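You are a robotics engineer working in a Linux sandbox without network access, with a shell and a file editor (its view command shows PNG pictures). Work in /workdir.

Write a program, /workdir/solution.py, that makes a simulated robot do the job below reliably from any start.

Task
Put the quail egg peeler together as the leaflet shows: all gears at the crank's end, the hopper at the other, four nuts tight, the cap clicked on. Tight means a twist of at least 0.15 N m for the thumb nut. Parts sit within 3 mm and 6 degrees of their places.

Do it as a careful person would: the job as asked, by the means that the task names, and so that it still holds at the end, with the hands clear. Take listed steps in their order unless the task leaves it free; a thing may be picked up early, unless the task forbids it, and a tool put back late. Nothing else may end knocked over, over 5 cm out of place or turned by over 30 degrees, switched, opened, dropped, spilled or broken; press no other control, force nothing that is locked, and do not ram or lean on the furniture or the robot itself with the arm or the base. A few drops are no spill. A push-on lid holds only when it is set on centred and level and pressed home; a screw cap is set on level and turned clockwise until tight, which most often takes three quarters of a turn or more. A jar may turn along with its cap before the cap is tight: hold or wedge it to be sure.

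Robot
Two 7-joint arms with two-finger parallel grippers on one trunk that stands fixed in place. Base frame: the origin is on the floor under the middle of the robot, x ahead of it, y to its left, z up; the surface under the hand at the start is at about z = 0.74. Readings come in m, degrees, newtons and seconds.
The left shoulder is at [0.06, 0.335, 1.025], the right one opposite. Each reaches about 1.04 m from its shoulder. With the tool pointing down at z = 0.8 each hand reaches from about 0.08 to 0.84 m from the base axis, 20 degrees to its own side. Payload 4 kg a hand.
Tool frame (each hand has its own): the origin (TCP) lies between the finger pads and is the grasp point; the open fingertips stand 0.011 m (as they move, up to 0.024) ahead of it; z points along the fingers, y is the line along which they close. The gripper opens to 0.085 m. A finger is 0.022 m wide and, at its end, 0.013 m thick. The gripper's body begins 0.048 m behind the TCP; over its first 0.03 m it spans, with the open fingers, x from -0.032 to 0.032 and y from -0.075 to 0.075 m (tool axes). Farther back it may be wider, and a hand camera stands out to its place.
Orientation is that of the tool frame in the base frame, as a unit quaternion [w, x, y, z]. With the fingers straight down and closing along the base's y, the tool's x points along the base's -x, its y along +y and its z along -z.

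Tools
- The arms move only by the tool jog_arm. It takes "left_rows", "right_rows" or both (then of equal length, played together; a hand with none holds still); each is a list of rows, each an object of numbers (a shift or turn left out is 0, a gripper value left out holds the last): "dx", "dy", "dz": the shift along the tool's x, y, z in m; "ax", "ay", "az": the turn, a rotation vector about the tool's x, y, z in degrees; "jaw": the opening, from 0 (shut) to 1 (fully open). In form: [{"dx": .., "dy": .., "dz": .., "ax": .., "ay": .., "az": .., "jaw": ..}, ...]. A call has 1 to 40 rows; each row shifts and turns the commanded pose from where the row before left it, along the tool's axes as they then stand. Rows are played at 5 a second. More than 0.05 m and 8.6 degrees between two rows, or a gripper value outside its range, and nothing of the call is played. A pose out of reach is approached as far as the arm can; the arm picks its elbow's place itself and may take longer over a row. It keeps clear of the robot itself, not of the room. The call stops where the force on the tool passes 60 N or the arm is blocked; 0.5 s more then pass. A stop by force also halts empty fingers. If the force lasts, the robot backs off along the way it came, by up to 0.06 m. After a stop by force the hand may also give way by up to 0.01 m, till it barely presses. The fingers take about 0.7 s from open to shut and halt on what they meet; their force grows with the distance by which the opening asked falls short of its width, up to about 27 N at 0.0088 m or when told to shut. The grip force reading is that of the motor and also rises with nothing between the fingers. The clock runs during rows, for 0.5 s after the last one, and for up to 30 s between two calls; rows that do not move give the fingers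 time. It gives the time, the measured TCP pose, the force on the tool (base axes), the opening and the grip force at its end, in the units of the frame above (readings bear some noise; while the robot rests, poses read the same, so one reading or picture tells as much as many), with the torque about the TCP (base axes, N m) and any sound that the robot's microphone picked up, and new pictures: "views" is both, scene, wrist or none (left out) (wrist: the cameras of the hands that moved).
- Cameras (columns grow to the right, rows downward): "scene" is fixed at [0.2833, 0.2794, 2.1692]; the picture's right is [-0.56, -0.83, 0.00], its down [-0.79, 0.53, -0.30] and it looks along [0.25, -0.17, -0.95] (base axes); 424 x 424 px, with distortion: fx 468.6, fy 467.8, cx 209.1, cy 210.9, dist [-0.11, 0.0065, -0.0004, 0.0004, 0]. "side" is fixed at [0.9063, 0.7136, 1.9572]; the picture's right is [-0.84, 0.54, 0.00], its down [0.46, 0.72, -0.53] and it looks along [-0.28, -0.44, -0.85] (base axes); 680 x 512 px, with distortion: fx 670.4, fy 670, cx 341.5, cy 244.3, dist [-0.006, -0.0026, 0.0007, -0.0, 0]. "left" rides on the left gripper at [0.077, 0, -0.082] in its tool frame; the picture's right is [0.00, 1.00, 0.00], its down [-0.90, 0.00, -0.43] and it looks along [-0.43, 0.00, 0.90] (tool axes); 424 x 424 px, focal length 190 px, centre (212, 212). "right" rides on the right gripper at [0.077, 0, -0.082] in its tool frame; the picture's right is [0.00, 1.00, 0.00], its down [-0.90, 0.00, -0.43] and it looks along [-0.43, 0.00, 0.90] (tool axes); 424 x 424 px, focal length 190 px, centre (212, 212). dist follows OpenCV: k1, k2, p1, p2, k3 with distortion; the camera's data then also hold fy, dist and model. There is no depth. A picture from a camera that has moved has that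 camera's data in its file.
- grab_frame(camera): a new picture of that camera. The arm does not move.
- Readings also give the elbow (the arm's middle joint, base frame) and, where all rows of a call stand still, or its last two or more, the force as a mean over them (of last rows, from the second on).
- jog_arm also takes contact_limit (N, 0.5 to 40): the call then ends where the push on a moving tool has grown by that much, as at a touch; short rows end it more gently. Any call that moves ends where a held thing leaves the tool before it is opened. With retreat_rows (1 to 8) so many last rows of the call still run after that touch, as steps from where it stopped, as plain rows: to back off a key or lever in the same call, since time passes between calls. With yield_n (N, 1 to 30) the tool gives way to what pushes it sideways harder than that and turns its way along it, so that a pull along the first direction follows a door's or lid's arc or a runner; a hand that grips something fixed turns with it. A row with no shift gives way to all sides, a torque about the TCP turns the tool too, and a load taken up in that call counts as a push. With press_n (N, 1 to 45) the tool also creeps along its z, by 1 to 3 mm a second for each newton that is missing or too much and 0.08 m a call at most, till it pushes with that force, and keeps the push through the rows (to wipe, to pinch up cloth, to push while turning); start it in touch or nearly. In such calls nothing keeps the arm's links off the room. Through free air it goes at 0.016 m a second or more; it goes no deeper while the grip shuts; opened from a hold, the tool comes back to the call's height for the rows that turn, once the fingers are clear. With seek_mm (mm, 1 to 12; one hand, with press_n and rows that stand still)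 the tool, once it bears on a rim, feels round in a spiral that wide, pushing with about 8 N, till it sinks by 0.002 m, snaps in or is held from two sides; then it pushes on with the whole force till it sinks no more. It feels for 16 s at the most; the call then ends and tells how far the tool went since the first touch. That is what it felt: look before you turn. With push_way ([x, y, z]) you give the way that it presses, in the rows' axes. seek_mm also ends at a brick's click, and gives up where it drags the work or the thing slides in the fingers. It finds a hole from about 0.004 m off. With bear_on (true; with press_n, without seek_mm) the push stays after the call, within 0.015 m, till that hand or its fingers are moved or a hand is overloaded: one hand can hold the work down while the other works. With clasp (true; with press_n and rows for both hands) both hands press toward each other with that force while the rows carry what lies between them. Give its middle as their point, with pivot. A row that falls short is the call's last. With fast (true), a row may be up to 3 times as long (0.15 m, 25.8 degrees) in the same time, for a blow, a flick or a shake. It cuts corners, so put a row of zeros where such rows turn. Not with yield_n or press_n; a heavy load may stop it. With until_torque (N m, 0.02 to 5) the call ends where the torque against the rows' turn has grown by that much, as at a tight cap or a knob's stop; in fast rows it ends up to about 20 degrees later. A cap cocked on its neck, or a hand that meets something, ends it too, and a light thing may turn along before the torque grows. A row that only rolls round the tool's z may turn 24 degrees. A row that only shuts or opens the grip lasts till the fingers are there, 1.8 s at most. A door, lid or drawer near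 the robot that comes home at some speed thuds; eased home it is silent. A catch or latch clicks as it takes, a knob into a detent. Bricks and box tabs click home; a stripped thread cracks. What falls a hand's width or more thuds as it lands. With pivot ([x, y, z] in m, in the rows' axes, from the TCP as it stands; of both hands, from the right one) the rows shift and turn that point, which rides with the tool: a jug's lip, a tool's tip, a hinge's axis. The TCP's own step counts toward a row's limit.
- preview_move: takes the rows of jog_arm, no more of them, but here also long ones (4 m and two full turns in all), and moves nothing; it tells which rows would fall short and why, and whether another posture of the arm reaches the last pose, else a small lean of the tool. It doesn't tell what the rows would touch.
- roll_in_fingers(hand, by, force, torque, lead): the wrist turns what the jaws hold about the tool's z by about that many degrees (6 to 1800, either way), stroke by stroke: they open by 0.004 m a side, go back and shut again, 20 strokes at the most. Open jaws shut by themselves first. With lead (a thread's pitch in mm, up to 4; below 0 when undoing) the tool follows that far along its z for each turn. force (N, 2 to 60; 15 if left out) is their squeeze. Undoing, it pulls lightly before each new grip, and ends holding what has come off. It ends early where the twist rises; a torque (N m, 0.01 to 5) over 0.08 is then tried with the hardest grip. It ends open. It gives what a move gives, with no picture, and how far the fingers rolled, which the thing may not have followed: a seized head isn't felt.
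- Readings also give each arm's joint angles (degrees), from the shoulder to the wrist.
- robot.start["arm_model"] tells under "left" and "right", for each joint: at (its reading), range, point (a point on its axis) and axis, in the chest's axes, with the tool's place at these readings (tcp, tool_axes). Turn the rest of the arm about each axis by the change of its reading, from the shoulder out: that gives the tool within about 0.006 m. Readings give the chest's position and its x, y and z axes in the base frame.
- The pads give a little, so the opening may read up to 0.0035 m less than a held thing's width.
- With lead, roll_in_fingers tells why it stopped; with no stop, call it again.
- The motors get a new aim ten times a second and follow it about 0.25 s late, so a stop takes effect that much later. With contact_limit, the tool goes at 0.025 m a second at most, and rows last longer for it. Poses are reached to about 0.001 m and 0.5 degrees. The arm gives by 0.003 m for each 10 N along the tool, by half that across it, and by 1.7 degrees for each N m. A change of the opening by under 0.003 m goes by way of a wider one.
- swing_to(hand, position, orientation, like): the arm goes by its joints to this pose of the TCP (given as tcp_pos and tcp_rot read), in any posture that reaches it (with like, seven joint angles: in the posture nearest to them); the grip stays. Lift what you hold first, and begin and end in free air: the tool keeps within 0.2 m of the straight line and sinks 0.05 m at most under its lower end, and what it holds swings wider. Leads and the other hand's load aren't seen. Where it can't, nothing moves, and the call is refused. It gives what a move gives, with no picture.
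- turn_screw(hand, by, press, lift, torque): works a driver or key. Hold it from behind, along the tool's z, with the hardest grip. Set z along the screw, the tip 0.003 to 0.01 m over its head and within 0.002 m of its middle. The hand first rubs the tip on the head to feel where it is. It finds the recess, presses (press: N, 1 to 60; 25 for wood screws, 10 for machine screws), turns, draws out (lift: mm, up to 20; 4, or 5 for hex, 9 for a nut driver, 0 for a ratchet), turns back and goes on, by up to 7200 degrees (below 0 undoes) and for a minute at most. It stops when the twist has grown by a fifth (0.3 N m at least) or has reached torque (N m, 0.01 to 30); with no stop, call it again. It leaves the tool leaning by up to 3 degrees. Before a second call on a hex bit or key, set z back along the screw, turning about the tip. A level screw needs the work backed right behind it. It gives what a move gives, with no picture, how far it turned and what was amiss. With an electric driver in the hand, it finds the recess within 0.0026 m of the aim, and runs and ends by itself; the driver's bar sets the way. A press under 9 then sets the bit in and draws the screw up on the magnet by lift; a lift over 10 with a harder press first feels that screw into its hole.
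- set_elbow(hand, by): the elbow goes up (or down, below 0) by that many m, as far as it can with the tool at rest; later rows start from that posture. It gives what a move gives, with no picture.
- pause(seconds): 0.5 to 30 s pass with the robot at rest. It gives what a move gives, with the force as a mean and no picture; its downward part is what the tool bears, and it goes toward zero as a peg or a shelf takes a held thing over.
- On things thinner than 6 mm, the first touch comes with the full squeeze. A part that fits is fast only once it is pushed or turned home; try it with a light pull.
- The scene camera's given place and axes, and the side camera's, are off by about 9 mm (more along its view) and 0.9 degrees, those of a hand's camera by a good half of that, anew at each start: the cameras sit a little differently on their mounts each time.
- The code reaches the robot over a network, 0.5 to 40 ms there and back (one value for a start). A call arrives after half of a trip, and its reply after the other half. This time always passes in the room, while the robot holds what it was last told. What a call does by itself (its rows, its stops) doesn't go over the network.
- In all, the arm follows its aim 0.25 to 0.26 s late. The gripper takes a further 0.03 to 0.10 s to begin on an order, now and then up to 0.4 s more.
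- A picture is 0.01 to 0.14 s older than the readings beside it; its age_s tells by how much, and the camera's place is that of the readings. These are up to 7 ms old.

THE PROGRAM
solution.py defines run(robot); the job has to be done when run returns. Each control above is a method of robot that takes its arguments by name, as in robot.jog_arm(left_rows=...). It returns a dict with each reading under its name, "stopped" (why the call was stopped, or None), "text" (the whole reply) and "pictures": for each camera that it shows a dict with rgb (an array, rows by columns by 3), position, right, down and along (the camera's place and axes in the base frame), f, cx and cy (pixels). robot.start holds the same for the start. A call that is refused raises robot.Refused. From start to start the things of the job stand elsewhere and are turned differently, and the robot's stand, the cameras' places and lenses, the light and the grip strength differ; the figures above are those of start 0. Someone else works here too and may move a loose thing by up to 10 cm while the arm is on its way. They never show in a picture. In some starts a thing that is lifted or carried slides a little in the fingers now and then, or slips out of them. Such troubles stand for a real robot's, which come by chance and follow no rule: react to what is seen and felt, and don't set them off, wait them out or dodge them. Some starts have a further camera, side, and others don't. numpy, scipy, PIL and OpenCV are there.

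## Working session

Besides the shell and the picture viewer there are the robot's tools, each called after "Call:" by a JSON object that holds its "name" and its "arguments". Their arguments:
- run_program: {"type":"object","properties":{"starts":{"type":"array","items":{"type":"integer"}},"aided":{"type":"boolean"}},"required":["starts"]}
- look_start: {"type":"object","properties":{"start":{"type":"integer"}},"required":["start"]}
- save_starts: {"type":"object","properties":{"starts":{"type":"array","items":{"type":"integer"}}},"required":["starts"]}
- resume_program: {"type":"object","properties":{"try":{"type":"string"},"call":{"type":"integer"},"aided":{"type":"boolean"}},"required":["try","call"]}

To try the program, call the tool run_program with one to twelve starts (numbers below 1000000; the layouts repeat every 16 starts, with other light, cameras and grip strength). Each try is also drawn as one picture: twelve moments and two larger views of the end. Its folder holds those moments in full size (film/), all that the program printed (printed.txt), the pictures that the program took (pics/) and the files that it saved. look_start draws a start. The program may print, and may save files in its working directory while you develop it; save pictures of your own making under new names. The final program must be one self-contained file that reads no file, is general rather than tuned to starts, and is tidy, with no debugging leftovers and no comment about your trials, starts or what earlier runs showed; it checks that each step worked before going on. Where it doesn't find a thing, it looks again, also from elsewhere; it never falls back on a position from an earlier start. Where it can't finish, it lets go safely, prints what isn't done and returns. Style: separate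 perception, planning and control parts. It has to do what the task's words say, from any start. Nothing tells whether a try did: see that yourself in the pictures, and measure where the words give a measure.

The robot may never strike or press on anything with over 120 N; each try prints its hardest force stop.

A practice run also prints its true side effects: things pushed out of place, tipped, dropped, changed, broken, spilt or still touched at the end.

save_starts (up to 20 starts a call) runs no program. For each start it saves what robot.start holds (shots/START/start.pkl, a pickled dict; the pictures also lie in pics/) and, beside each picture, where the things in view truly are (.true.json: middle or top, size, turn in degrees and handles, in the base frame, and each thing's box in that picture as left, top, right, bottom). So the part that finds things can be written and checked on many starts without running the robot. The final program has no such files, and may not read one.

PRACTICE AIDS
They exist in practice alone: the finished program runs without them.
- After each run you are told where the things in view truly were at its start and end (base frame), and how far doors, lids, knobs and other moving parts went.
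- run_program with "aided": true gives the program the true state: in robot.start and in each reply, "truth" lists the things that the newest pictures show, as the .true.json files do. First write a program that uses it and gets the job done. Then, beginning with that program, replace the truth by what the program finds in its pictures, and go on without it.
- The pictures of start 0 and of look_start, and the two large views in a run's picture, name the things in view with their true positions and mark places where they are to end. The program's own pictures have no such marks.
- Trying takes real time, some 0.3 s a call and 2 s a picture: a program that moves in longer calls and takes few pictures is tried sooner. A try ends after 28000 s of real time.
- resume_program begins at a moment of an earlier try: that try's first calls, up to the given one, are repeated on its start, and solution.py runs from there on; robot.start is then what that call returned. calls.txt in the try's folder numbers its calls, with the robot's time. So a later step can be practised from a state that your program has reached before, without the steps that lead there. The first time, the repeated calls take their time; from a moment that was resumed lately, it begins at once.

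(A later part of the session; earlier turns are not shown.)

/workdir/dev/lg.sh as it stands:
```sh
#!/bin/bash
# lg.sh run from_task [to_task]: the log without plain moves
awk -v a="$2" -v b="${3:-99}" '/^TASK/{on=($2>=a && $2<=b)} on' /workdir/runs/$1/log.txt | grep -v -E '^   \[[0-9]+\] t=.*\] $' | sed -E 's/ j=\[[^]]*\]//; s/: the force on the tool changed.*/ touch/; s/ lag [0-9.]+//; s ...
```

Call:
{"name": "run_program", "arguments": {"starts": [64,69,70,72,73,75,76,77,78,79], "aided": true}}

```text
start 64: the program ran to its end; ended at 1297 s after 467 calls; force stops 0; side effects: none; picture: runs/023_start64/film.png
truly, at the start (base frame, m): peeler housing middle [0.623, 0.045, 0.806], turned -112.0 degrees; shell basket middle [0.583, 0.376, 0.765], turned -90.0 degrees; bearing plate middle [0.778, -0.189, 0.781], turned -89.0 degrees; clamp bar middle [0.542, -0.256, 0.76], turned -89.0 degrees; bearing plate middle [0.781, -0.313, 0.781], turned -89.0 degrees; clamp bar middle [0.586, -0.255, 0.76], turned -89.0 degrees; rubber roller middle [0.632, -0.257, 0.766], turned -89.0 degrees; rubber roller middle [0.678, -0.256, 0.766], turned -89.0 degrees; feed worm middle [0.724, -0.255, 0.766], turned -89.0 degrees; peeler hood middle [0.725, 0.376, 0.782], turned -90.0 degrees; egg hopper middle [0.74, 0.245, 0.771], turned -90.0 degrees; crown gear middle [0.64, 0.245, 0.772], turned -90.0 degrees; crank middle [0.462, 0.405, 0.767], turned -45.0 degrees; thumb nut middle [0.454, -0.09, 0.747], turned 12.0 degrees; thumb nut middle [0.474, -0.246, 0.755], turned -160.0 degrees; thumb nut middle [0.495, -0.287, 0.755], turned -89.0 degrees
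truly, at the end (base frame, m): peeler housing middle [0.564, 0.014, 0.806], turned -112.0 degrees; shell basket middle [0.57, 0.028, 0.767], turned -112.0 degrees; bearing plate middle [0.537, -0.052, 0.783], turned -22.0 degrees; clamp bar middle [0.538, -0.052, 0.82], turned -22.0 degrees; bearing plate middle [0.602, 0.106, 0.783], turned -22.0 degrees; clamp bar middle [0.601, 0.107, 0.82], turned -22.0 degrees; rubber roller middle [0.594, 0.014, 0.798], turned -112.0 degrees; rubber roller middle [0.542, 0.033, 0.798], turned -112.0 degrees; feed worm middle [0.568, 0.023, 0.806], turned -112.0 degrees; peeler hood middle [0.57, 0.028, 0.822], turned -112.0 degrees; egg hopper middle [0.586, 0.065, 0.863], turned -111.0 degrees; crown gear middle [0.523, -0.087, 0.824], turned -124.0 degrees; crank middle [0.513, -0.111, 0.867], turned -112.0 degrees; thumb nut middle [0.665, 0.081, 0.831], turned 40.0 degrees; thumb nut middle [0.475, -0.026, 0.831], turned 150.0 degrees; thumb nut middle [0.601, -0.077, 0.832], turned 172.0 degrees
The peeler is put together.

start 69: the program ran to its end; ended at 1276 s after 486 calls; force stops 0; side effects: none; picture: runs/023_start69/film.png
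truly, at the start (base frame, m): peeler housing middle [0.661, 0.099, 0.806], turned -81.0 degrees; shell basket middle [0.572, 0.429, 0.765], turned -91.0 degrees; bearing plate middle [0.768, -0.151, 0.781], turned -91.0 degrees; clamp bar middle [0.529, -0.207, 0.76], turned -91.0 degrees; bearing plate middle [0.765, -0.275, 0.781], turned -91.0 degrees; clamp bar middle [0.573, -0.208, 0.76], turned -91.0 degrees; rubber roller middle [0.619, -0.212, 0.766], turned -91.0 degrees; rubber roller middle [0.665, -0.213, 0.766], turned -91.0 degrees; feed worm middle [0.711, -0.214, 0.766], turned -91.0 degrees; peeler hood middle [0.714, 0.426, 0.782], turned -91.0 degrees; egg hopper middle [0.727, 0.295, 0.771], turned -91.0 degrees; crown gear middle [0.642, 0.287, 0.772], turned -11.0 degrees; crank middle [0.473, 0.395, 0.767], turned 34.0 degrees; thumb nut middle [0.469, 0.041, 0.747], turned -113.0 degrees; thumb nut middle [0.481, -0.152, 0.755], turned 168.0 degrees; thumb nut middle [0.487, -0.195, 0.755], turned -145.0 degrees
truly, at the end (base frame, m): peeler housing middle [0.571, 0.069, 0.806], turned -81.0 degrees; shell basket middle [0.568, 0.085, 0.767], turned -81.0 degrees; bearing plate middle [0.556, 0.167, 0.783], turned -171.0 degrees; clamp bar middle [0.582, 0.0, 0.82], turned 9.0 degrees; bearing plate middle [0.582, 0.0, 0.783], turned -171.0 degrees; clamp bar middle [0.555, 0.168, 0.82], turned 9.0 degrees; rubber roller middle [0.596, 0.084, 0.798], turned -81.0 degrees; rubber roller middle [0.543, 0.075, 0.798], turned -81.0 degrees; feed worm middle [0.57, 0.08, 0.806], turned -81.0 degrees; peeler hood middle [0.569, 0.085, 0.822], turned -81.0 degrees; egg hopper middle [0.564, 0.124, 0.863], turned -110.0 degrees; crown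 gear middle [0.588, -0.038, 0.824], turned -46.0 degrees; crank middle [0.593, -0.063, 0.867], turned -78.0 degrees; thumb nut middle [0.622, 0.179, 0.831], turned -95.0 degrees; thumb nut middle [0.488, 0.157, 0.831], turned 121.0 degrees; thumb nut middle [0.515, -0.011, 0.831], turned 160.0 degrees
The peeler is put together.

start 70: the program ran to its end; ended at 1102 s after 338 calls; force stops 0; side effects: none; picture: runs/023_start70/film.png
truly, at the start (base frame, m): peeler housing middle [0.529, 0.163, 0.806], turned 180.0 degrees; shell basket middle [0.519, 0.456, 0.765], turned -89.0 degrees; bearing plate middle [0.726, -0.077, 0.781], turned -91.0 degrees; clamp bar middle [0.489, -0.136, 0.76], turned -91.0 degrees; bearing plate middle [0.725, -0.201, 0.781], turned -91.0 degrees; clamp bar middle [0.533, -0.137, 0.76], turned -91.0 degrees; rubber roller middle [0.578, -0.14, 0.766], turned -91.0 degrees; rubber roller middle [0.624, -0.141, 0.766], turned -91.0 degrees; feed worm middle [0.67, -0.141, 0.766], turned -91.0 degrees; peeler hood middle [0.661, 0.46, 0.782], turned -89.0 degrees; egg hopper middle [0.675, 0.309, 0.771], turned -18.0 degrees; crown gear middle [0.559, 0.32, 0.772], turned 108.0 degrees; crank middle [0.421, 0.44, 0.767], turned 38.0 degrees; thumb nut middle [0.41, -0.042, 0.751], turned -158.0 degrees; thumb nut middle [0.421, -0.089, 0.755], turned -101.0 degrees; thumb nut middle [0.44, -0.166, 0.755], turned -91.0 degrees
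truly, at the end (base frame, m): peeler housing middle [0.486, 0.094, 0.806], turned 180.0 degrees; shell basket middle [0.501, 0.094, 0.767], turned -1.0 degrees; bearing plate middle [0.416, 0.095, 0.783], turned -90.0 degrees; clamp bar middle [0.586, 0.094, 0.82], turned -90.0 degrees; bearing plate middle [0.586, 0.093, 0.783], turned -90.0 degrees; clamp bar middle [0.415, 0.094, 0.82], turned -90.0 degrees; rubber roller middle [0.498, 0.122, 0.798], turned 180.0 degrees; rubber roller middle [0.497, 0.067, 0.798], turned 180.0 degrees; feed worm middle [0.497, 0.094, 0.806], turned 180.0 degrees; peeler hood middle [0.661, 0.46, 0.782], turned -89.0 degrees; egg hopper middle [0.675, 0.309, 0.771], turned -18.0 degrees; crown gear middle [0.559, 0.32, 0.772], turned 108.0 degrees; crank middle [0.421, 0.44, 0.767], turned 38.0 degrees; thumb nut middle [0.409, -0.041, 0.75], turned -157.0 degrees; thumb nut middle [0.416, 0.027, 0.832], turned 136.0 degrees; thumb nut middle [0.586, 0.025, 0.832], turned 57.0 degrees
While fitting the nut: there is no way to take the nut to its place.
While fitting the nut: the nut is not where it was.
While fitting the nut: there is no way to take the nut to its place.
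While fitting the nut: there is no way to take the nut to its place.
While fitting the nut: there is no way to take the nut to its place.
While fitting the nut: the fingers met something before they were round the nut.
While fitting the nut: the nut is not where it was.
While fitting the nut: there is no way to take the nut to its place.
Not done: fitting the nut, tightening a nut, fitting the hood, fitting the hopper, fitting the gear, fitting the crank, fitting the cap, checking the peeler

start 72: the program ran to its end; ended at 1299 s after 472 calls; force stops 0; side effects: none; picture: runs/023_start72/film.png
truly, at the start (base frame, m): peeler housing middle [0.614, 0.141, 0.806], turned 148.0 degrees; shell basket middle [0.552, 0.496, 0.765], turned -127.0 degrees; bearing plate middle [0.77, -0.081, 0.781], turned -90.0 degrees; clamp bar middle [0.533, -0.143, 0.76], turned -90.0 degrees; bearing plate middle [0.77, -0.205, 0.781], turned -90.0 degrees; clamp bar middle [0.577, -0.143, 0.76], turned -90.0 degrees; rubber roller middle [0.623, -0.146, 0.766], turned -90.0 degrees; rubber roller middle [0.669, -0.146, 0.766], turned -90.0 degrees; feed worm middle [0.715, -0.146, 0.766], turned -90.0 degrees; peeler hood middle [0.725, 0.476, 0.782], turned -90.0 degrees; egg hopper middle [0.74, 0.345, 0.771], turned -90.0 degrees; crown gear middle [0.604, 0.329, 0.772], turned 126.0 degrees; crank middle [0.44, 0.417, 0.759], turned -87.0 degrees; thumb nut middle [0.434, -0.009, 0.747], turned -155.0 degrees; thumb nut middle [0.485, -0.113, 0.755], turned -90.0 degrees; thumb nut middle [0.435, -0.19, 0.747], turned 14.0 degrees
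truly, at the end (base frame, m): peeler housing middle [0.539, 0.126, 0.806], turned 147.0 degrees; shell basket middle [0.552, 0.118, 0.767], turned 148.0 degrees; bearing plate middle [0.623, 0.071, 0.783], turned -123.0 degrees; clamp bar middle [0.623, 0.071, 0.82], turned -122.0 degrees; bearing plate middle [0.48, 0.163, 0.783], turned 57.0 degrees; clamp bar middle [0.48, 0.164, 0.82], turned 57.0 degrees; rubber roller middle [0.533, 0.096, 0.798], turned 147.0 degrees; rubber roller middle [0.562, 0.143, 0.798], turned 147.0 degrees; feed worm middle [0.547, 0.12, 0.806], turned 147.0 degrees; peeler hood middle [0.551, 0.117, 0.822], turned 147.0 degrees; egg hopper middle [0.585, 0.095, 0.863], turned -109.0 degrees; crown gear middle [0.447, 0.184, 0.824], turned 111.0 degrees; crank middle [0.426, 0.198, 0.867], turned 148.0 degrees; thumb nut middle [0.517, 0.221, 0.831], turned 115.0 degrees; thumb nut middle [0.444, 0.106, 0.832], turned -169.0 degrees; thumb nut middle [0.587, 0.014, 0.831], turned 46.0 degrees
While fitting the cap: the fingers did not close on the cap as planned.
The peeler is put together.

start 73: the program ran to its end; ended at 1216 s after 446 calls; force stops 0; side effects: none; picture: runs/023_start73/film.png
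truly, at the start (base frame, m): peeler housing middle [0.51, 0.009, 0.806], turned -172.0 degrees; shell basket middle [0.545, 0.384, 0.765], turned -94.0 degrees; bearing plate middle [0.72, -0.181, 0.781], turned -90.0 degrees; clamp bar middle [0.483, -0.243, 0.76], turned -90.0 degrees; bearing plate middle [0.72, -0.305, 0.781], turned -90.0 degrees; clamp bar middle [0.527, -0.243, 0.76], turned -90.0 degrees; rubber roller middle [0.573, -0.246, 0.766], turned -90.0 degrees; rubber roller middle [0.619, -0.246, 0.766], turned -90.0 degrees; feed worm middle [0.665, -0.246, 0.766], turned -90.0 degrees; peeler hood middle [0.687, 0.375, 0.782], turned -94.0 degrees; egg hopper middle [0.693, 0.243, 0.771], turned -94.0 degrees; crown gear middle [0.606, 0.258, 0.772], turned 145.0 degrees; crank middle [0.438, 0.369, 0.767], turned -76.0 degrees; thumb nut middle [0.466, -0.132, 0.755], turned -132.0 degrees; thumb nut middle [0.399, -0.205, 0.748], turned -156.0 degrees; thumb nut middle [0.422, -0.312, 0.755], turned -5.0 degrees
truly, at the end (base frame, m): peeler housing middle [0.509, 0.009, 0.806], turned -173.0 degrees; shell basket middle [0.524, 0.011, 0.767], turned -173.0 degrees; bearing plate middle [0.439, 0.0, 0.783], turned -82.0 degrees; clamp bar middle [0.44, 0.0, 0.82], turned -83.0 degrees; bearing plate middle [0.608, 0.022, 0.783], turned -83.0 degrees; clamp bar middle [0.607, 0.021, 0.82], turned -83.0 degrees; rubber roller middle [0.522, -0.016, 0.798], turned -173.0 degrees; rubber roller middle [0.515, 0.037, 0.798], turned -173.0 degrees; feed worm middle [0.52, 0.01, 0.806], turned -173.0 degrees; peeler hood middle [0.524, 0.01, 0.822], turned -173.0 degrees; egg hopper middle [0.565, 0.015, 0.863], turned -117.0 degrees;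 crown gear middle [0.401, -0.005, 0.824], turned 103.0 degrees; crank middle [0.375, -0.008, 0.867], turned -174.0 degrees; thumb nut middle [0.431, 0.068, 0.831], turned -131.0 degrees; thumb nut middle [0.448, -0.067, 0.831], turned 18.0 degrees; thumb nut middle [0.617, -0.046, 0.831], turned 17.0 degrees
While fitting the basket: the basket has left the fingers.
While fitting the roller: the roller has left the fingers.
The peeler is put together.

start 75: the program ran to its end; ended at 1234 s after 452 calls; force stops 0; side effects: none; picture: runs/023_start75/film.png
truly, at the start (base frame, m): peeler housing middle [0.587, 0.127, 0.806], turned 158.0 degrees; shell basket middle [0.583, 0.476, 0.765], turned -90.0 degrees; bearing plate middle [0.77, -0.081, 0.781], turned -90.0 degrees; clamp bar middle [0.533, -0.143, 0.76], turned -90.0 degrees; bearing plate middle [0.77, -0.205, 0.781], turned -90.0 degrees; clamp bar middle [0.577, -0.143, 0.76], turned -90.0 degrees; rubber roller middle [0.623, -0.146, 0.766], turned -90.0 degrees; rubber roller middle [0.669, -0.146, 0.766], turned -90.0 degrees; feed worm middle [0.715, -0.146, 0.766], turned -90.0 degrees; peeler hood middle [0.725, 0.476, 0.782], turned -90.0 degrees; egg hopper middle [0.74, 0.345, 0.771], turned -90.0 degrees; crown gear middle [0.615, 0.33, 0.772], turned -162.0 degrees; crank middle [0.456, 0.485, 0.767], turned -179.0 degrees; thumb nut middle [0.451, -0.065, 0.749], turned -29.0 degrees; thumb nut middle [0.451, -0.129, 0.75], turned 140.0 degrees; thumb nut middle [0.485, -0.173, 0.755], turned -90.0 degrees
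truly, at the end (base frame, m): peeler housing middle [0.544, 0.11, 0.806], turned 158.0 degrees; shell basket middle [0.558, 0.105, 0.767], turned 158.0 degrees; bearing plate middle [0.479, 0.137, 0.783], turned -112.0 degrees; clamp bar middle [0.636, 0.072, 0.82], turned -112.0 degrees; bearing plate middle [0.636, 0.073, 0.783], turned -112.0 degrees; clamp bar middle [0.48, 0.138, 0.82], turned 68.0 degrees; rubber roller middle [0.545, 0.08, 0.798], turned 158.0 degrees; rubber roller middle [0.566, 0.131, 0.798], turned 158.0 degrees; feed worm middle [0.554, 0.106, 0.806], turned 158.0 degrees; peeler hood middle [0.559, 0.103, 0.822], turned 158.0 degrees; egg hopper middle [0.597, 0.088, 0.863], turned -112.0 degrees; crown gear middle [0.443, 0.151, 0.824], turned 177.0 degrees; crank middle [0.42, 0.161, 0.867], turned 158.0 degrees; thumb nut middle [0.663, 0.136, 0.831], turned -83.0 degrees; thumb nut middle [0.505, 0.2, 0.831], turned -10.0 degrees; thumb nut middle [0.611, 0.01, 0.831], turned -81.0 degrees
The peeler is put together.

start 76: the program ran to its end; ended at 1616 s after 383 calls; force stops 0; side effects: none; picture: runs/023_start76/film.png
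truly, at the start (base frame, m): peeler housing middle [0.509, 0.108, 0.806], turned -5.0 degrees; shell basket middle [0.527, 0.432, 0.765], turned -87.0 degrees; bearing plate middle [0.722, -0.135, 0.781], turned -89.0 degrees; clamp bar middle [0.487, -0.202, 0.76], turned -89.0 degrees; bearing plate middle [0.725, -0.259, 0.781], turned -89.0 degrees; clamp bar middle [0.531, -0.201, 0.76], turned -89.0 degrees; rubber roller middle [0.576, -0.203, 0.766], turned -89.0 degrees; rubber roller middle [0.622, -0.202, 0.766], turned -89.0 degrees; feed worm middle [0.668, -0.201, 0.766], turned -89.0 degrees; peeler hood middle [0.669, 0.439, 0.782], turned -87.0 degrees; egg hopper middle [0.686, 0.285, 0.771], turned 156.0 degrees; crown gear middle [0.579, 0.315, 0.772], turned 105.0 degrees; crank middle [0.431, 0.43, 0.767], turned -87.0 degrees; thumb nut middle [0.412, -0.062, 0.747], turned -1.0 degrees; thumb nut middle [0.382, -0.151, 0.747], turned -161.0 degrees; thumb nut middle [0.391, -0.197, 0.747], turned 87.0 degrees
truly, at the end (base frame, m): peeler housing middle [0.509, 0.108, 0.806], turned -5.0 degrees; shell basket middle [0.494, 0.11, 0.767], turned 175.0 degrees; bearing plate middle [0.579, 0.102, 0.783], turned -95.0 degrees; clamp bar middle [0.41, 0.117, 0.82], turned -95.0 degrees; bearing plate middle [0.409, 0.117, 0.783], turned -95.0 degrees; clamp bar middle [0.579, 0.102, 0.82], turned -95.0 degrees; rubber roller middle [0.502, 0.136, 0.798], turned -5.0 degrees; rubber roller middle [0.495, 0.082, 0.798], turned -5.0 degrees; feed worm middle [0.499, 0.109, 0.806], turned -5.0 degrees; peeler hood middle [0.669, 0.439, 0.782], turned -87.0 degrees; egg hopper middle [0.686, 0.285, 0.771], turned 156.0 degrees; crown gear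 middle [0.579, 0.315, 0.772], turned 105.0 degrees; crank middle [0.431, 0.43, 0.767], turned -87.0 degrees; thumb nut middle [0.416, 0.185, 0.832], turned 160.0 degrees; thumb nut middle [0.585, 0.169, 0.832], turned -26.0 degrees; thumb nut middle [0.573, 0.034, 0.831], turned 57.0 degrees
While fitting the nut: there is no way to take the nut to its place.
While fitting the nut: the nut has left the fingers.
While tightening a nut: the nut does not come tight.
While tightening a nut: the nut does not come tight.
While tightening a nut: the nut does not come tight.
While tightening a nut: the nut does not come tight.
While tightening a nut: the nut does not come tight.
While tightening a nut: the nut does not come tight.
While tightening a nut: the nut does not come tight.
While tightening a nut: the nut does not come tight.
Not done: tightening a nut, fitting the hood, fitting the hopper, fitting the gear, fitting the crank, fitting the cap, checking the peeler

start 77: the program ran to its end; ended at 458 s after 167 calls; force stops 0; side effects: none; picture: runs/023_start77/film.png
truly, at the start (base frame, m): peeler housing middle [0.647, 0.041, 0.806], turned 10.0 degrees; shell basket middle [0.633, 0.376, 0.765], turned -90.0 degrees; bearing plate middle [0.82, -0.181, 0.781], turned -90.0 degrees; clamp bar middle [0.583, -0.243, 0.76], turned -90.0 degrees; bearing plate middle [0.82, -0.305, 0.781], turned -90.0 degrees; clamp bar middle [0.627, -0.243, 0.76], turned -90.0 degrees; rubber roller middle [0.673, -0.246, 0.766], turned -90.0 degrees; rubber roller middle [0.719, -0.246, 0.766], turned -90.0 degrees; feed worm middle [0.765, -0.246, 0.766], turned -90.0 degrees; peeler hood middle [0.775, 0.376, 0.782], turned -90.0 degrees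; egg hopper middle [0.818, 0.226, 0.771], turned -173.0 degrees; crown gear middle [0.646, 0.255, 0.772], turned -11.0 degrees; crank middle [0.489, 0.377, 0.759], turned -100.0 degrees; thumb nut middle [0.584, -0.091, 0.747], turned -115.0 degrees; thumb nut middle [0.489, -0.215, 0.747], turned 171.0 degrees; thumb nut middle [0.488, -0.303, 0.747], turned 14.0 degrees
truly, at the end (base frame, m): peeler housing middle [0.601, 0.016, 0.806], turned 11.0 degrees; shell basket middle [0.585, 0.013, 0.767], turned -169.0 degrees; bearing plate middle [0.67, 0.029, 0.783], turned -79.0 degrees; clamp bar middle [0.594, -0.241, 0.76], turned -91.0 degrees; bearing plate middle [0.503, -0.003, 0.783], turned -79.0 degrees; clamp bar middle [0.638, -0.241, 0.76], turned -91.0 degrees; rubber roller middle [0.586, 0.04, 0.798], turned 11.0 degrees; rubber roller middle [0.73, -0.245, 0.766], turned -91.0 degrees; feed worm middle [0.777, -0.246, 0.766], turned -91.0 degrees; peeler hood middle [0.775, 0.376, 0.782], turned -90.0 degrees; egg hopper middle [0.818, 0.226, 0.771], turned -173.0 degrees; crown gear middle [0.646, 0.255, 0.772], turned -11.0 degrees; crank middle [0.489, 0.377, 0.759], turned -100.0 degrees; thumb nut middle [0.584, -0.091, 0.747], turned -115.0 degrees; thumb nut middle [0.489, -0.215, 0.747], turned 171.0 degrees; thumb nut middle [0.488, -0.303, 0.747], turned 14.0 degrees
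While fitting the roller: there is no way to take the roller to its place.
While fitting the roller: there is no way to take the roller to its place.
While fitting the roller: there is no way to take the roller to its place.
While fitting the roller: there is no way to take the roller to its place.
While fitting the roller: there is no way to take the roller to its place.
While fitting the roller: there is no way to take the roller to its place.
While fitting the roller: there is no way to take the roller to its place.
While fitting the roller: there is no way to take the roller to its place.
While fitting the roller: there is no way to take the roller to its place.
While fitting the roller: there is no way to take the roller to its place.
Not done: fitting the roller, fitting the worm, fitting the bar, fitting the nut, running a nut down, tightening a nut, fitting the hood, fitting the hopper, fitting the gear, fitting the crank, fitting the cap, checking the peeler

start 78: the program ran to its end; ended at 1170 s after 446 calls; force stops 0; side effects: none; picture: runs/023_start78/film.png
truly, at the start (base frame, m): peeler housing middle [0.569, 0.129, 0.806], turned -161.0 degrees; shell basket middle [0.583, 0.476, 0.765], turned -90.0 degrees; bearing plate middle [0.781, -0.078, 0.781], turned -91.0 degrees; clamp bar middle [0.543, -0.136, 0.76], turned -91.0 degrees; bearing plate middle [0.779, -0.202, 0.781], turned -91.0 degrees; clamp bar middle [0.587, -0.137, 0.76], turned -91.0 degrees; rubber roller middle [0.633, -0.14, 0.766], turned -91.0 degrees; rubber roller middle [0.679, -0.141, 0.766], turned -91.0 degrees; feed worm middle [0.725, -0.142, 0.766], turned -91.0 degrees; peeler hood middle [0.725, 0.476, 0.782], turned -90.0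 degrees; egg hopper middle [0.74, 0.345, 0.771], turned -90.0 degrees; crown gear middle [0.598, 0.362, 0.772], turned -3.0 degrees; crank middle [0.487, 0.478, 0.767], turned -90.0 degrees; thumb nut middle [0.437, -0.062, 0.747], turned -7.0 degrees; thumb nut middle [0.434, -0.126, 0.747], turned -74.0 degrees; thumb nut middle [0.449, -0.179, 0.747], turned -85.0 degrees
truly, at the end (base frame, m): peeler housing middle [0.534, 0.102, 0.806], turned -162.0 degrees; shell basket middle [0.549, 0.106, 0.767], turned -161.0 degrees; bearing plate middle [0.628, 0.134, 0.783], turned -72.0 degrees; clamp bar middle [0.629, 0.134, 0.82], turned -71.0 degrees; bearing plate middle [0.467, 0.08, 0.783], turned -72.0 degrees; clamp bar middle [0.467, 0.08, 0.82], turned -72.0 degrees; rubber roller middle [0.553, 0.08, 0.798], turned -162.0 degrees; rubber roller middle [0.534, 0.132, 0.798], turned -162.0 degrees; feed worm middle [0.544, 0.106, 0.806], turned -162.0 degrees; peeler hood middle [0.55, 0.107, 0.822], turned -162.0 degrees; egg hopper middle [0.589, 0.12, 0.863], turned -118.0 degrees; crown gear middle [0.43, 0.068, 0.824], turned -48.0 degrees; crank middle [0.406, 0.06, 0.867], turned -162.0 degrees; thumb nut middle [0.607, 0.199, 0.831], turned -18.0 degrees; thumb nut middle [0.65, 0.07, 0.831], turned -46.0 degrees; thumb nut middle [0.446, 0.145, 0.831], turned -127.0 degrees
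The peeler is put together.

start 79: the program ran to its end; ended at 1406 s after 540 calls; force stops 0; side effects: none; picture: runs/023_start79/film.png
truly, at the start (base frame, m): peeler housing middle [0.579, 0.029, 0.806], turned 2.0 degrees; shell basket middle [0.537, 0.378, 0.765], turned -93.0 degrees; bearing plate middle [0.723, -0.15, 0.781], turned -88.0 degrees; clamp bar middle [0.487, -0.218, 0.76], turned -88.0 degrees; bearing plate middle [0.726, -0.274, 0.781], turned -88.0 degrees; clamp bar middle [0.531, -0.217, 0.76], turned -88.0 degrees; rubber roller middle [0.577, -0.219, 0.766], turned -88.0 degrees; rubber roller middle [0.623, -0.217, 0.766], turned -88.0 degrees; feed worm middle [0.669, -0.216, 0.766], turned -88.0 degrees; peeler hood middle [0.678, 0.371, 0.782], turned -93.0 degrees; egg hopper middle [0.686, 0.239, 0.771], turned -93.0 degrees; crown gear middle [0.552, 0.253, 0.772], turned -26.0 degrees; crank middle [0.427, 0.358, 0.767], turned -144.0 degrees; thumb nut middle [0.387, -0.117, 0.747], turned -179.0 degrees; thumb nut middle [0.431, -0.169, 0.755], turned 18.0 degrees; thumb nut middle [0.403, -0.229, 0.748], turned 146.0 degrees
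truly, at the end (base frame, m): peeler housing middle [0.542, 0.049, 0.806], turned 2.0 degrees; shell basket middle [0.527, 0.048, 0.767], turned -178.0 degrees; bearing plate middle [0.612, 0.051, 0.783], turned -88.0 degrees; clamp bar middle [0.443, 0.045, 0.82], turned -88.0 degrees; bearing plate middle [0.443, 0.045, 0.783], turned -88.0 degrees; clamp bar middle [0.613, 0.051, 0.82], turned -88.0 degrees; rubber roller middle [0.533, 0.021, 0.798], turned 2.0 degrees; rubber roller middle [0.53, 0.076, 0.798], turned 2.0 degrees; feed worm middle [0.531, 0.049, 0.806], turned 2.0 degrees; peeler hood middle [0.527, 0.048, 0.822], turned 2.0 degrees; egg hopper middle [0.486, 0.047, 0.863], turned -120.0 degrees; crown gear middle [0.651, 0.053, 0.824], turned -53.0 degrees; crank middle [0.677, 0.054, 0.866], turned 3.0 degrees; thumb nut middle [0.61, 0.119, 0.831], turned -143.0 degrees; thumb nut middle [0.44, 0.113, 0.831], turned 47.0 degrees; thumb nut middle [0.445, -0.023, 0.831], turned 117.0 degrees
While fitting the worm: the worm has left the fingers.
While fitting the nut: the nut has left the fingers.
While fitting the nut: the fingers did not close on the nut as planned.
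While fitting the nut: the nut has left the fingers.
While fitting the nut: the nut is not where it was.
The peeler is put together.
```

```bash
cd /workdir; grep -n -E "^TASK|PRINT" runs/023_start70/log.txt | tail -14; W=200 dev/lg.sh 023_start70 16 16 | head -70
```

```text
546:TASK 14 tightening a nut (8,) after call 254 t=702 wall 19:58:45
563:TASK 15 tightening a nut (9,) after call 263 t=745 wall 19:59:56
575:TASK 16 fitting the nut (10,) after call 269 t=767 wall 20:00:32
604:TASK 17 running a nut down (10,) after call 286 t=792 wall 20:01:09
620:TASK 18 fitting the nut (11,) after call 296 t=857 wall 20:03:09
624:PRINT While fitting the nut: there is no way to take the nut to its place.
665:PRINT While fitting the nut: the nut is not where it was.
703:PRINT While fitting the nut: there is no way to take the nut to its place.
740:PRINT While fitting the nut: there is no way to take the nut to its place.
777:PRINT While fitting the nut: there is no way to take the nut to its place.
831:PRINT While fitting the nut: the fingers met something before they were round the nut.
838:PRINT While fitting the nut: the nut is not where it was.
875:PRINT While fitting the nut: there is no way to take the nut to its place.
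876:PRINT Not done: fitting the nut, tightening a nut, fitting the hood, fitting the hopper, fitting the gear, fitting the crank, fitting the cap, checking the peeler
TASK 16 fitting the nut (10,) after call 269 t=767 wall 20:00:32
  assignment [441.1,-166.2,748.0] yaw 0.2 tilt [0,0] right cost 0.3 grip [0,0,27.0] tilt 0 skew 0
   [271] picture v074
  refit nut 0.83 n=41 [439.9,-165.7,748.0] yaw 0.2 tilt [0,0] moved [-1.2,0.5,0] [0,0,0] true-fit [0.1,-0.3,0] yaw -91.0 tilt 0
  refine nut 0.83 [439.9,-165.7,748.0] yaw 0.2 tilt [0,0] true-fit [0.1,-0.3,0] yaw -91.0 tilt 0
  feel: False off [0.6,-0.1,-0.8] 
   [277] picture v075
  refit nut 0.75 n=28 in hand moved [-0.2,-0.1,0] [0,0,0] true-fit [0.6,-0.6,0.6] yaw -77.0 tilt 1
  watch_housing True [  0.81 276.6 ] [500.9,93.9,739.6] yaw 179.9 tilt [0,-0.1] true-fit [0.2,0,0.4] yaw 180.0 tilt 0
   [279] picture v076
  refit nut 0.78 n=28 in hand moved [-0.4,-0.1,-0.1] [0,0,0] true-fit [0.6,0.1,-0.4] yaw -77.0 tilt 1
  watch_housing True [  0.81 504.4 ] [500.8,93.9,739.4] yaw 179.9 tilt [0,-0.1] true-fit [0.3,0.1,0.6] yaw 180.0 tilt 0
   [283] t=788.8 11 r [585.2,25.9,856.5] w=23.1 F=[0.6,-0.2,0.4] Tz=0.0 stopped in row 9 (right hand) touch
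  feel: True off [-0.3,0.1,3.3] [-84.8,67.9,90.3] yaw -164.9 tilt [-0.1,0]
   [286] picture v077
  watch_housing True [  0.78 264.6 ] [500.9,93.8,739.3] yaw 179.8 tilt [0,-0.1] true-fit [0.2,0.1,0.7] yaw 180.0 tilt 0
  refit nut 0.74 n=41 [-85.1,67.8,90.0] yaw -165.0 tilt [0,0] moved [-0.3,-0.1,0] [0,0,0] true-fit [0.3,0.1,0.5] yaw -78.0 tilt 0
```

```bash
cd /workdir; W=200 dev/lg.sh 023_start70 18 18 | grep -v -E "^     0\.[0-4]" | head -64; grep -A22 survey runs/023_start70/log.txt | grep nut; cat dev/lib.py
```

```text
TASK 18 fitting the nut (11,) after call 296 t=857 wall 20:03:09
  assignment [766.1,523.1,758.0] yaw -105.6 tilt [24.1,86.7] None
  righting [766.1,523.1,758.0] yaw 164.4 tilt [24.1,86.7] None -> 
  relay None -> None
PRINT While fitting the nut: there is no way to take the nut to its place.
   [299] picture v080
   [301] picture v081
  search nut
     0.56 [783.8,267.8,748.1] yaw -0.0 tilt [0.1,0.3] true-fit [-197.8,-242.7,76.9] yaw 57.0 tilt 0
     0.52 [776.8,504.8,746.4] yaw 0.0 tilt [0.3,-1.0] true-fit [-190.6,-479.7,78.6] yaw 57.0 tilt 0
  refit nut 0.66 n=44 [783.8,267.9,748.1] yaw -0.0 tilt [0.1,0.3] moved [0,0.1,0] [0,0,0] true-fit [-197.9,-242.9,76.9] yaw 57.0 tilt 0
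  refine nut 0.64 [783.9,267.7,748.0] yaw -0.0 tilt [0,0] true-fit [-197.9,-242.7,77.0] yaw 57.0 tilt 0
  refit nut 0.70 n=80 [776.9,504.9,746.4] yaw 0.0 tilt [0.3,-1.0] moved [0.1,0.1,0] [0,0,0] true-fit [-190.8,-479.8,78.6] yaw 57.0 tilt 0
  refine nut 0.70 [776.7,504.9,746.5] yaw 0.0 tilt [0,0] true-fit [-190.7,-479.9,78.5] yaw 57.0 tilt 0
  search nut
     0.61 [781.5,279.8,760.1] yaw 174.7 tilt [90.0,3.7] true-fit [-195.8,-247.8,71.9] yaw 57.0 tilt 0
     0.57 [768.6,494.1,761.5] yaw 57.9 tilt [-55.3,70.2] true-fit [-188.1,-473.5,70.4] yaw 57.0 tilt 0
  refit nut 0.71 n=51 [775.6,278.2,761.9] yaw -96.9 tilt [83.7,-5.5] moved [-6.7,-1.6,2.5] [-6.2,-0.1,-6.1] true-fit [-189.1,-246.3,69.4] yaw 57.0 tilt 0
  refine nut 0.70 [776.4,277.1,763.2] yaw 175.8 tilt [89.8,-6.6] true-fit [-189.9,-245.1,68.8] yaw 57.0 tilt 0
  refit nut 0.66 n=76 [768.6,494.0,761.5] yaw 47.3 tilt [-54.7,69.7] moved [0,-0.1,0.1] [0.4,-0.6,-0.1] true-fit [-188.1,-473.4,70.4] yaw 57.0 tilt 0
  refine nut 0.67 [768.5,494.1,761.9] yaw 127.8 tilt [-55.2,71.1] true-fit [-188.1,-473.4,70.1] yaw 57.0 tilt 0
  search nut
     0.54 [766.9,503.1,749.8] yaw -11.2 tilt [7.7,37.2] true-fit [-185.1,-477.2,76.7] yaw 57.0 tilt 0
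  refit nut 0.69 n=86 [766.7,503.2,749.7] yaw -11.2 tilt [8.5,38.8] moved [0,0,-0.2] [0.7,1.6,-0.3] true-fit [-185.1,-477.3,76.9] yaw 57.0 tilt 0
  refine nut 0.66 [768.1,502.7,743.7] yaw -11.3 tilt [7.8,35.6] true-fit [-186.1,-476.8,82.7] yaw 57.0 tilt 0
  refit nut 0.73 n=45 [898.5,302.3,749.3] yaw -104.7 tilt [28.3,19.7] moved [-3.0,-11.7,-2.4] [-6.8,22.5,11.0] true-fit [-314.8,-274.0,77.0] yaw 57.0 tilt 0
  refine nut 0.72 [901.1,298.1,743.5] yaw -105.1 tilt [29.9,21.0] true-fit [-317.5,-269.7,82.9] yaw 57.0 tilt 0
  search nut
     0.57 [772.1,501.5,761.1] yaw -179.6 tilt [-55.9,169.4] true-fit [-186.2,-476.6,77.9] yaw 57.0 tilt 0
  refit nut 0.67 n=98 [772.1,501.4,760.6] yaw -179.6 tilt [-51.5,168.4] moved [0.3,-0.1,-0.4] [0.6,-2.2,0] true-fit [-186.5,-476.5,78.3] yaw 57.0 tilt 0
  refine nut 0.65 [772.3,501.5,760.7] yaw -179.5 tilt [-95.8,152.4] true-fit [-186.3,-476.5,78.3] yaw 57.0 tilt 0
  pick_out 0.65 [776.4,277.1,763.2] yaw 175.8 tilt [89.8,-6.6] true-fit [-189.9,-245.1,68.8] yaw 57.0 tilt 0
  assignment [776.4,277.1,763.2] yaw 175.8 tilt [89.8,-6.6] right cost 19.4 grip [-11.0,-6.0,29.0] tilt 32 skew 0
  righting [776.4,277.1,763.2] yaw -94.2 tilt [89.8,-6.6] None -> 
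   [305] picture v082
  refit nut 0.41 n=46 [777.2,293.2,766.6] yaw 85.8 tilt [98.4,-4.6] moved [0.9,16.2,2.4] [8.5,-0.7,1.5] true-fit [-190.8,-261.3,66.5] yaw 57.0 tilt 0
  refine nut 0.49 [779.8,293.7,766.3] yaw -2.4 tilt [89.9,-3.7] true-fit [-193.5,-261.7,65.7] yaw 57.0 tilt 0
PRINT While fitting the nut: the nut is not where it was.
   [308] picture v083
   [310] picture v084
  search nut
     0.60 [781.0,296.1,745.3] yaw 0.0 tilt [-0.5,-0.2] true-fit [-195.0,-271.1,79.7] yaw 57.0 tilt 0
     0.52 [929.1,427.8,747.2] yaw -0.0 tilt [0.4,-0.2] true-fit [-343.1,-402.7,77.8] yaw 57.0 tilt 0
  refit nut 0.69 n=79 [781.1,296.4,745.3] yaw 0.0 tilt [-0.5,-0.2] moved [0.1,0.3,0] [0,0,0] true-fit [-195.0,-271.4,79.7] yaw 57.0 tilt 0
  refine nut 0.65 [780.9,296.5,740.0] yaw 0.0 tilt [0,0] true-fit [-194.9,-271.5,85.0] yaw 57.0 tilt 0
  refit nut 0.67 n=54 [929.1,427.7,747.2] yaw -0.0 tilt [0.4,-0.2] moved [0,0,0] [0,0,0] true-fit [-343.1,-402.7,77.8] yaw 57.0 tilt 0
  refine nut 0.67 [929.1,427.7,747.2] yaw -0.0 tilt [0,0] true-fit [-343.1,-402.7,77.8] yaw 57.0 tilt 0
  search nut
     0.60 [845.8,70.7,760.2] yaw 41.2 tilt [-58.4,66.7] true-fit [-265.1,-50.4,71.6] yaw 57.0 tilt 0
     0.56 [768.1,517.8,763.5] yaw 119.2 tilt [47.9,76.7] true-fit [-188.0,-489.1,68.5] yaw 57.0 tilt 0
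  refit nut 0.72 n=48 [846.0,70.9,760.0] yaw 40.3 tilt [-58.0,64.2] moved [0.1,0.3,0] [1.4,-1.7,0.9] true-fit [-265.2,-50.6,71.6] yaw 57.0 tilt 0
  refine nut 0.67 [845.7,70.8,760.6] yaw -47.8 tilt [-60.4,66.7] true-fit [-264.9,-50.5,71.4] yaw 57.0 tilt 0
  refit nut 0.76 n=48 [767.8,518.2,763.9] yaw -29.6 tilt [47.7,73.9] moved [-0.3,0.4,0.7] [-1.4,-2.0,-0.9] true-fit [-187.7,-489.5,67.8] yaw 57.0 tilt 0
  refine nut 0.74 [767.9,518.3,764.4] yaw 57.0 tilt [49.0,75.5] true-fit [-187.8,-489.5,67.6] yaw 57.0 tilt 0
  search nut
     0.64 [798.2,141.7,752.4] yaw -151.8 tilt [15.7,-32.2] true-fit [-208.6,-114.9,73.9] yaw 57.0 tilt 0
     0.60 [769.0,291.7,759.5] yaw -15.9 tilt [10.2,34.5] true-fit [-187.0,-265.6,66.9] yaw 57.0 tilt 0
  refit nut 0.64 n=47 [798.2,141.5,752.4] yaw -151.7 tilt [14.0,-32.4] moved [-0.1,-0.1,0] [-1.4,-0.1,-0.8] true-fit [-208.5,-114.9,73.9] yaw 57.0 tilt 0
  refine nut 0.63 [798.4,141.2,752.6] yaw -152.1 tilt [14.1,-33.7] true-fit [-208.6,-114.6,73.8] yaw 57.0 tilt 0
  refit nut 0.66 n=82 [768.6,291.4,759.8] yaw -15.8 tilt [9.0,34.7] moved [-0.4,-0.2,0.3] [-0.8,0.1,0.7] true-fit [-186.5,-265.3,66.6] yaw 57.0 tilt 0
  refine nut 0.66 [768.4,291.2,760.1] yaw -15.4 tilt [8.9,35.4] true-fit [-186.5,-265.2,66.2] yaw 57.0 tilt 0
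  search nut
     0.63 [775.2,300.9,762.9] yaw 179.8 tilt [68.8,-165.9] true-fit [-189.1,-275.9,76.1] yaw 57.0 tilt 0
  refit nut 0.71 n=98 [773.9,300.6,763.5] yaw 179.7 tilt [171.9,44.7] moved [-1.1,-0.6,0.6] [-2.1,-1.0,-0.1] true-fit [-188.0,-275.3,75.5] yaw 57.0 tilt 0
      nut [441.1, -166.2, 748.0] yaw 0.2 tilt [0.0, 0.0]
      nut [420.1, -208.8, 748.0] yaw -0.4 tilt [0.0, 0.0]
      nut [421.8, -89.2, 748.0] yaw -0.1 tilt [0.0, 0.0]
      nut [766.1, 523.1, 758.0] yaw -105.6 tilt [24.1, 86.7] 1179s
import glob, pickle, sys, os, time
from PIL import Image, ImageDraw
for f in sorted(glob.glob('/workdir/src/[a-z]_*.py')):
    exec(compile(open(f).read(), f, 'exec'), globals())
def quat(q): return Rotation.from_quat([q[1], q[2], q[3], q[0]]).as_matrix()
CAM_IN_TOOL = Pose([0.077, 0, -0.082], Rotation.from_matrix(np.array([[0, 1, 0], [-0.9025, 0, -0.4306], [-0.4306, 0, 0.9025]]).T).as_matrix())
def oldview(name, mounts):
    run, n = name.split('/'); p = pickle.load(open(glob.glob(f'/workdir/runs/{run}_*/{n}.pkl')[0], 'rb'))
    k = int(n.split('_')[1]); hand = 'left' if (k < 32 if run == '004' else k < 14) else 'right'
    r = p['reply']
    if hand + '_tcp_pos' in r:
        tools = {hand: Pose(r[hand + '_tcp_pos'], quat(r[hand + '_tcp_rot']))}; w = {hand: max(r[hand + '_width'], 0)}
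    else:
        u, _, vt = np.linalg.svd(np.c_[p['right'], p['down'], p['along']])
        tools = {hand: Pose(p['position'], u @ vt) @ CAM_IN_TOOL.inv()}; w = {hand: .085}
    v = View(p, hand, tools, w, mounts); v.name = name; v.rgb = p['rgb']; return v
def draw(view, bodies, others=(), s=4, crop=True, pad=15, edges=True):
    rgb = getattr(view, 'rgb', None)
    if rgb is None: rgb = view.image.clip(0, 255).astype(np.uint8)
    pts = []
    for b in bodies:
        t = Trace(view, b, list(bodies) + list(others))
        if not len(t): continue
        t.search(2); m, w, _ = t.errors(1.0)
        pts += [(p, n, mm, ww, r) for p, n, mm, ww, r in zip(t.pixels, t.normals, m, w, t.rim)]
    x0 = y0 = 0; x1 = y1 = 424
    if crop is True and pts:
        P = np.array([p[0] for p in pts]); x0, y0 = np.maximum(P.min(0) - pad, 0).astype(int); x1, y1 = np.minimum(P.max(0) + pad, 424).astype(int)
    elif isinstance(crop, tuple): x0, y0, x1, y1 = crop
    if s > 20: s = s / max(x1 - x0, y1 - y0)
    im = Image.fromarray(rgb[y0:y1, x0:x1]).resize((int((x1 - x0) * s), int((y1 - y0) * s)), Image.BICUBIC); d = ImageDraw.Draw(im)
    for p, n, m, w, r in pts if edges else []:
        q = (p - [x0, y0] + .5) * s; t = np.array([n[1], -n[0]]) * max(2, s * .6)
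        d.line([tuple(q - t), tuple(q + t)], fill=((255, 0, 255) if r else (0, 90, 255)) if w > .15 else (255, 0, 0))
    d.text((3, 3), getattr(view, 'name', ''), fill=(255, 255, 0))
    return im
def sheet(ims, cols, out='/workdir/v/a.png'):
    rows = [ims[i:i + cols] for i in range(0, len(ims), cols)]
    W = Image.new('RGB', (max(sum(i.width + 3 for i in r) for r in rows), sum(max(i.height for i in r) + 3 for r in rows))); y = 0
    for r in rows:
        x = 0
        for m in r: W.paste(m, (x, y)); x += m.width + 3
        y += max(i.height for i in r) + 3
    W.save(out)
def show(p): return f"{np.round(p.pos*1000,2).tolist()} yaw {heading(p.rot[:,0]):.2f} tilt {np.round(rotvec(align(Z,p.rot[:,2]))[:2],2).tolist()}"
def faces(views, body, others=()):
    """per solid and face: how far the pictures say that it lies farther out (mm)"""
    keys = {}; rows = []
    sh = body.shape
    for v in views:
        t = Trace(v, body, others)
        if not len(t): continue
        t.search(2.5); m, w, local = t.errors(1.0)
        rate = np.c_[t.normals, -(t.normals * local[:, :2]).sum(1) / local[:, 2]] * v.focal / local[:, 2:]
        g = rate @ v.camera.rot.T @ body.place(v.tools).rot * MM
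        for i in range(len(t)):
            k = t.solid[i]; C = sh.corners[k]; lo, hi = C.min(0), C.max(0); mid = (lo + hi) / 2; p = t.points[i]; e = []
            if len(C) == 24:
                a = sh.hulls[k][-2, :3]; ai = int(np.abs(a).argmax()); d = p - mid; d[ai] = 0
                e.append(((k, 'r', round(np.linalg.norm(d) / MM / 2) * 2 if np.linalg.norm(d) < .75 * (hi - lo)[ai - 1] / 2 else 'out'), g[i] @ unit(d)))
                if abs(t.tangents[i] @ a) < .5: s = p[ai] > mid[ai]; e.append(((k, 'xyz'[ai], round((hi if s else lo)[ai] / MM, 1)), g[i, ai]))
            else:
                for ai in range(3):
                    if abs(t.tangents[i, ai]) < .1: s = p[ai] > mid[ai]; e.append(((k, 'xyz'[ai], round((hi if s else lo)[ai] / MM, 1)), g[i, ai]))
            rows.append((e, m[i], w[i]))
            for kk, _ in e: keys.setdefault(kk, len(keys))
    A = np.zeros((len(rows), len(keys)))
    for i, (e, m, w) in enumerate(rows):
        for kk, c in e: A[i, keys[kk]] = c
    b = np.array([r[1] for r in rows]); w = np.array([r[2] for r in rows])
    N = A.T @ (A * w[:, None]) + np.eye(len(keys)) * .1; x = np.linalg.solve(N, A.T @ (w * b)); sd = np.sqrt(np.diag(np.linalg.inv(N)))
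    out = {}
    for kk, j in keys.items():
        if sd[j] < .5: out.setdefault(kk[0], []).append(f"{kk[1]}{kk[2]}:{x[j]:+.2f}")
    for k in sorted(out): print('  ', k, ' '.join(sorted(out[k])))
def names(run, pat): return [f"{run}/{os.path.basename(f)[:-4]}" for f in sorted(glob.glob(f'/workdir/runs/{run}_*/{pat}.pkl'))]
import json
KIND = {'peeler housing': 'housing', 'shell basket': 'basket', 'bearing plate': 'plate', 'clamp bar': 'bar', 'rubber roller': 'roller', 'feed worm': 'worm', 'peeler hood': 'hood', 'egg hopper': 'hopper', 'crown gear': 'gear', 'crank': 'crank', 'thumb nut': 'nut'}
def truth(k):
    seen = []
    for f in sorted(glob.glob(f'/workdir/shots/{k % 16}/pics/*.true.json')):
        t = json.load(open(f)); t = t if isinstance(t, list) else t['things']
        for e in t:
            if e['name'] in KIND and not any(e['name'] == o['name'] and np.allclose(e['centre'], o['centre'], atol=2e-3) for o in seen): seen.append(e)
    out = []
    for e in seen:
        kind = KIND[e['name']]; R = turn(Z, [v for kk, v in e.items() if 'turn' in kk or 'yaw' in kk][0])
        out.append(Body(kind, Pose(np.array(e['centre']) - R @ SHAPES[kind].middle, R)))
    return out
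def loadview(f, mounts):
    p = pickle.load(open(f, 'rb'))
    v = View(p, p['hand'], {h: Pose(*t) for h, t in p['tools'].items()}, p['widths'], mounts); v.rgb = p['rgb']; v.name = '/'.join(f.split('/')[-2:])[:-4]; return v
def loadviews(run, pat, mounts): return [loadview(f, mounts) for f in sorted(glob.glob(f'/workdir/runs/{run}/{pat}.pkl'))]
def load(name):
    """a harness view with the bodies as then believed"""
    f = f'/workdir/runs/{name}.pkl'; p = pickle.load(open(f, 'rb')); v = loadview(f, {h: Pose(*m) for h, m in p['mounts'].items()})
    B = [Body(k, Pose(pos, rot), par) for k, pos, rot, par in p['bodies']]
    for b in B:
        if b.parent == 'housing': b.parent = B[0]
    v.truth = p['truth']; return v, B
def nearest(B, kind, v, point=None):
    point = v.tools[v.hand].pos if point is None else np.array(point)
    return min((b for b in B if b.kind == kind), key=lambda b: np.linalg.norm(b.place(v.tools).pos - point))
```

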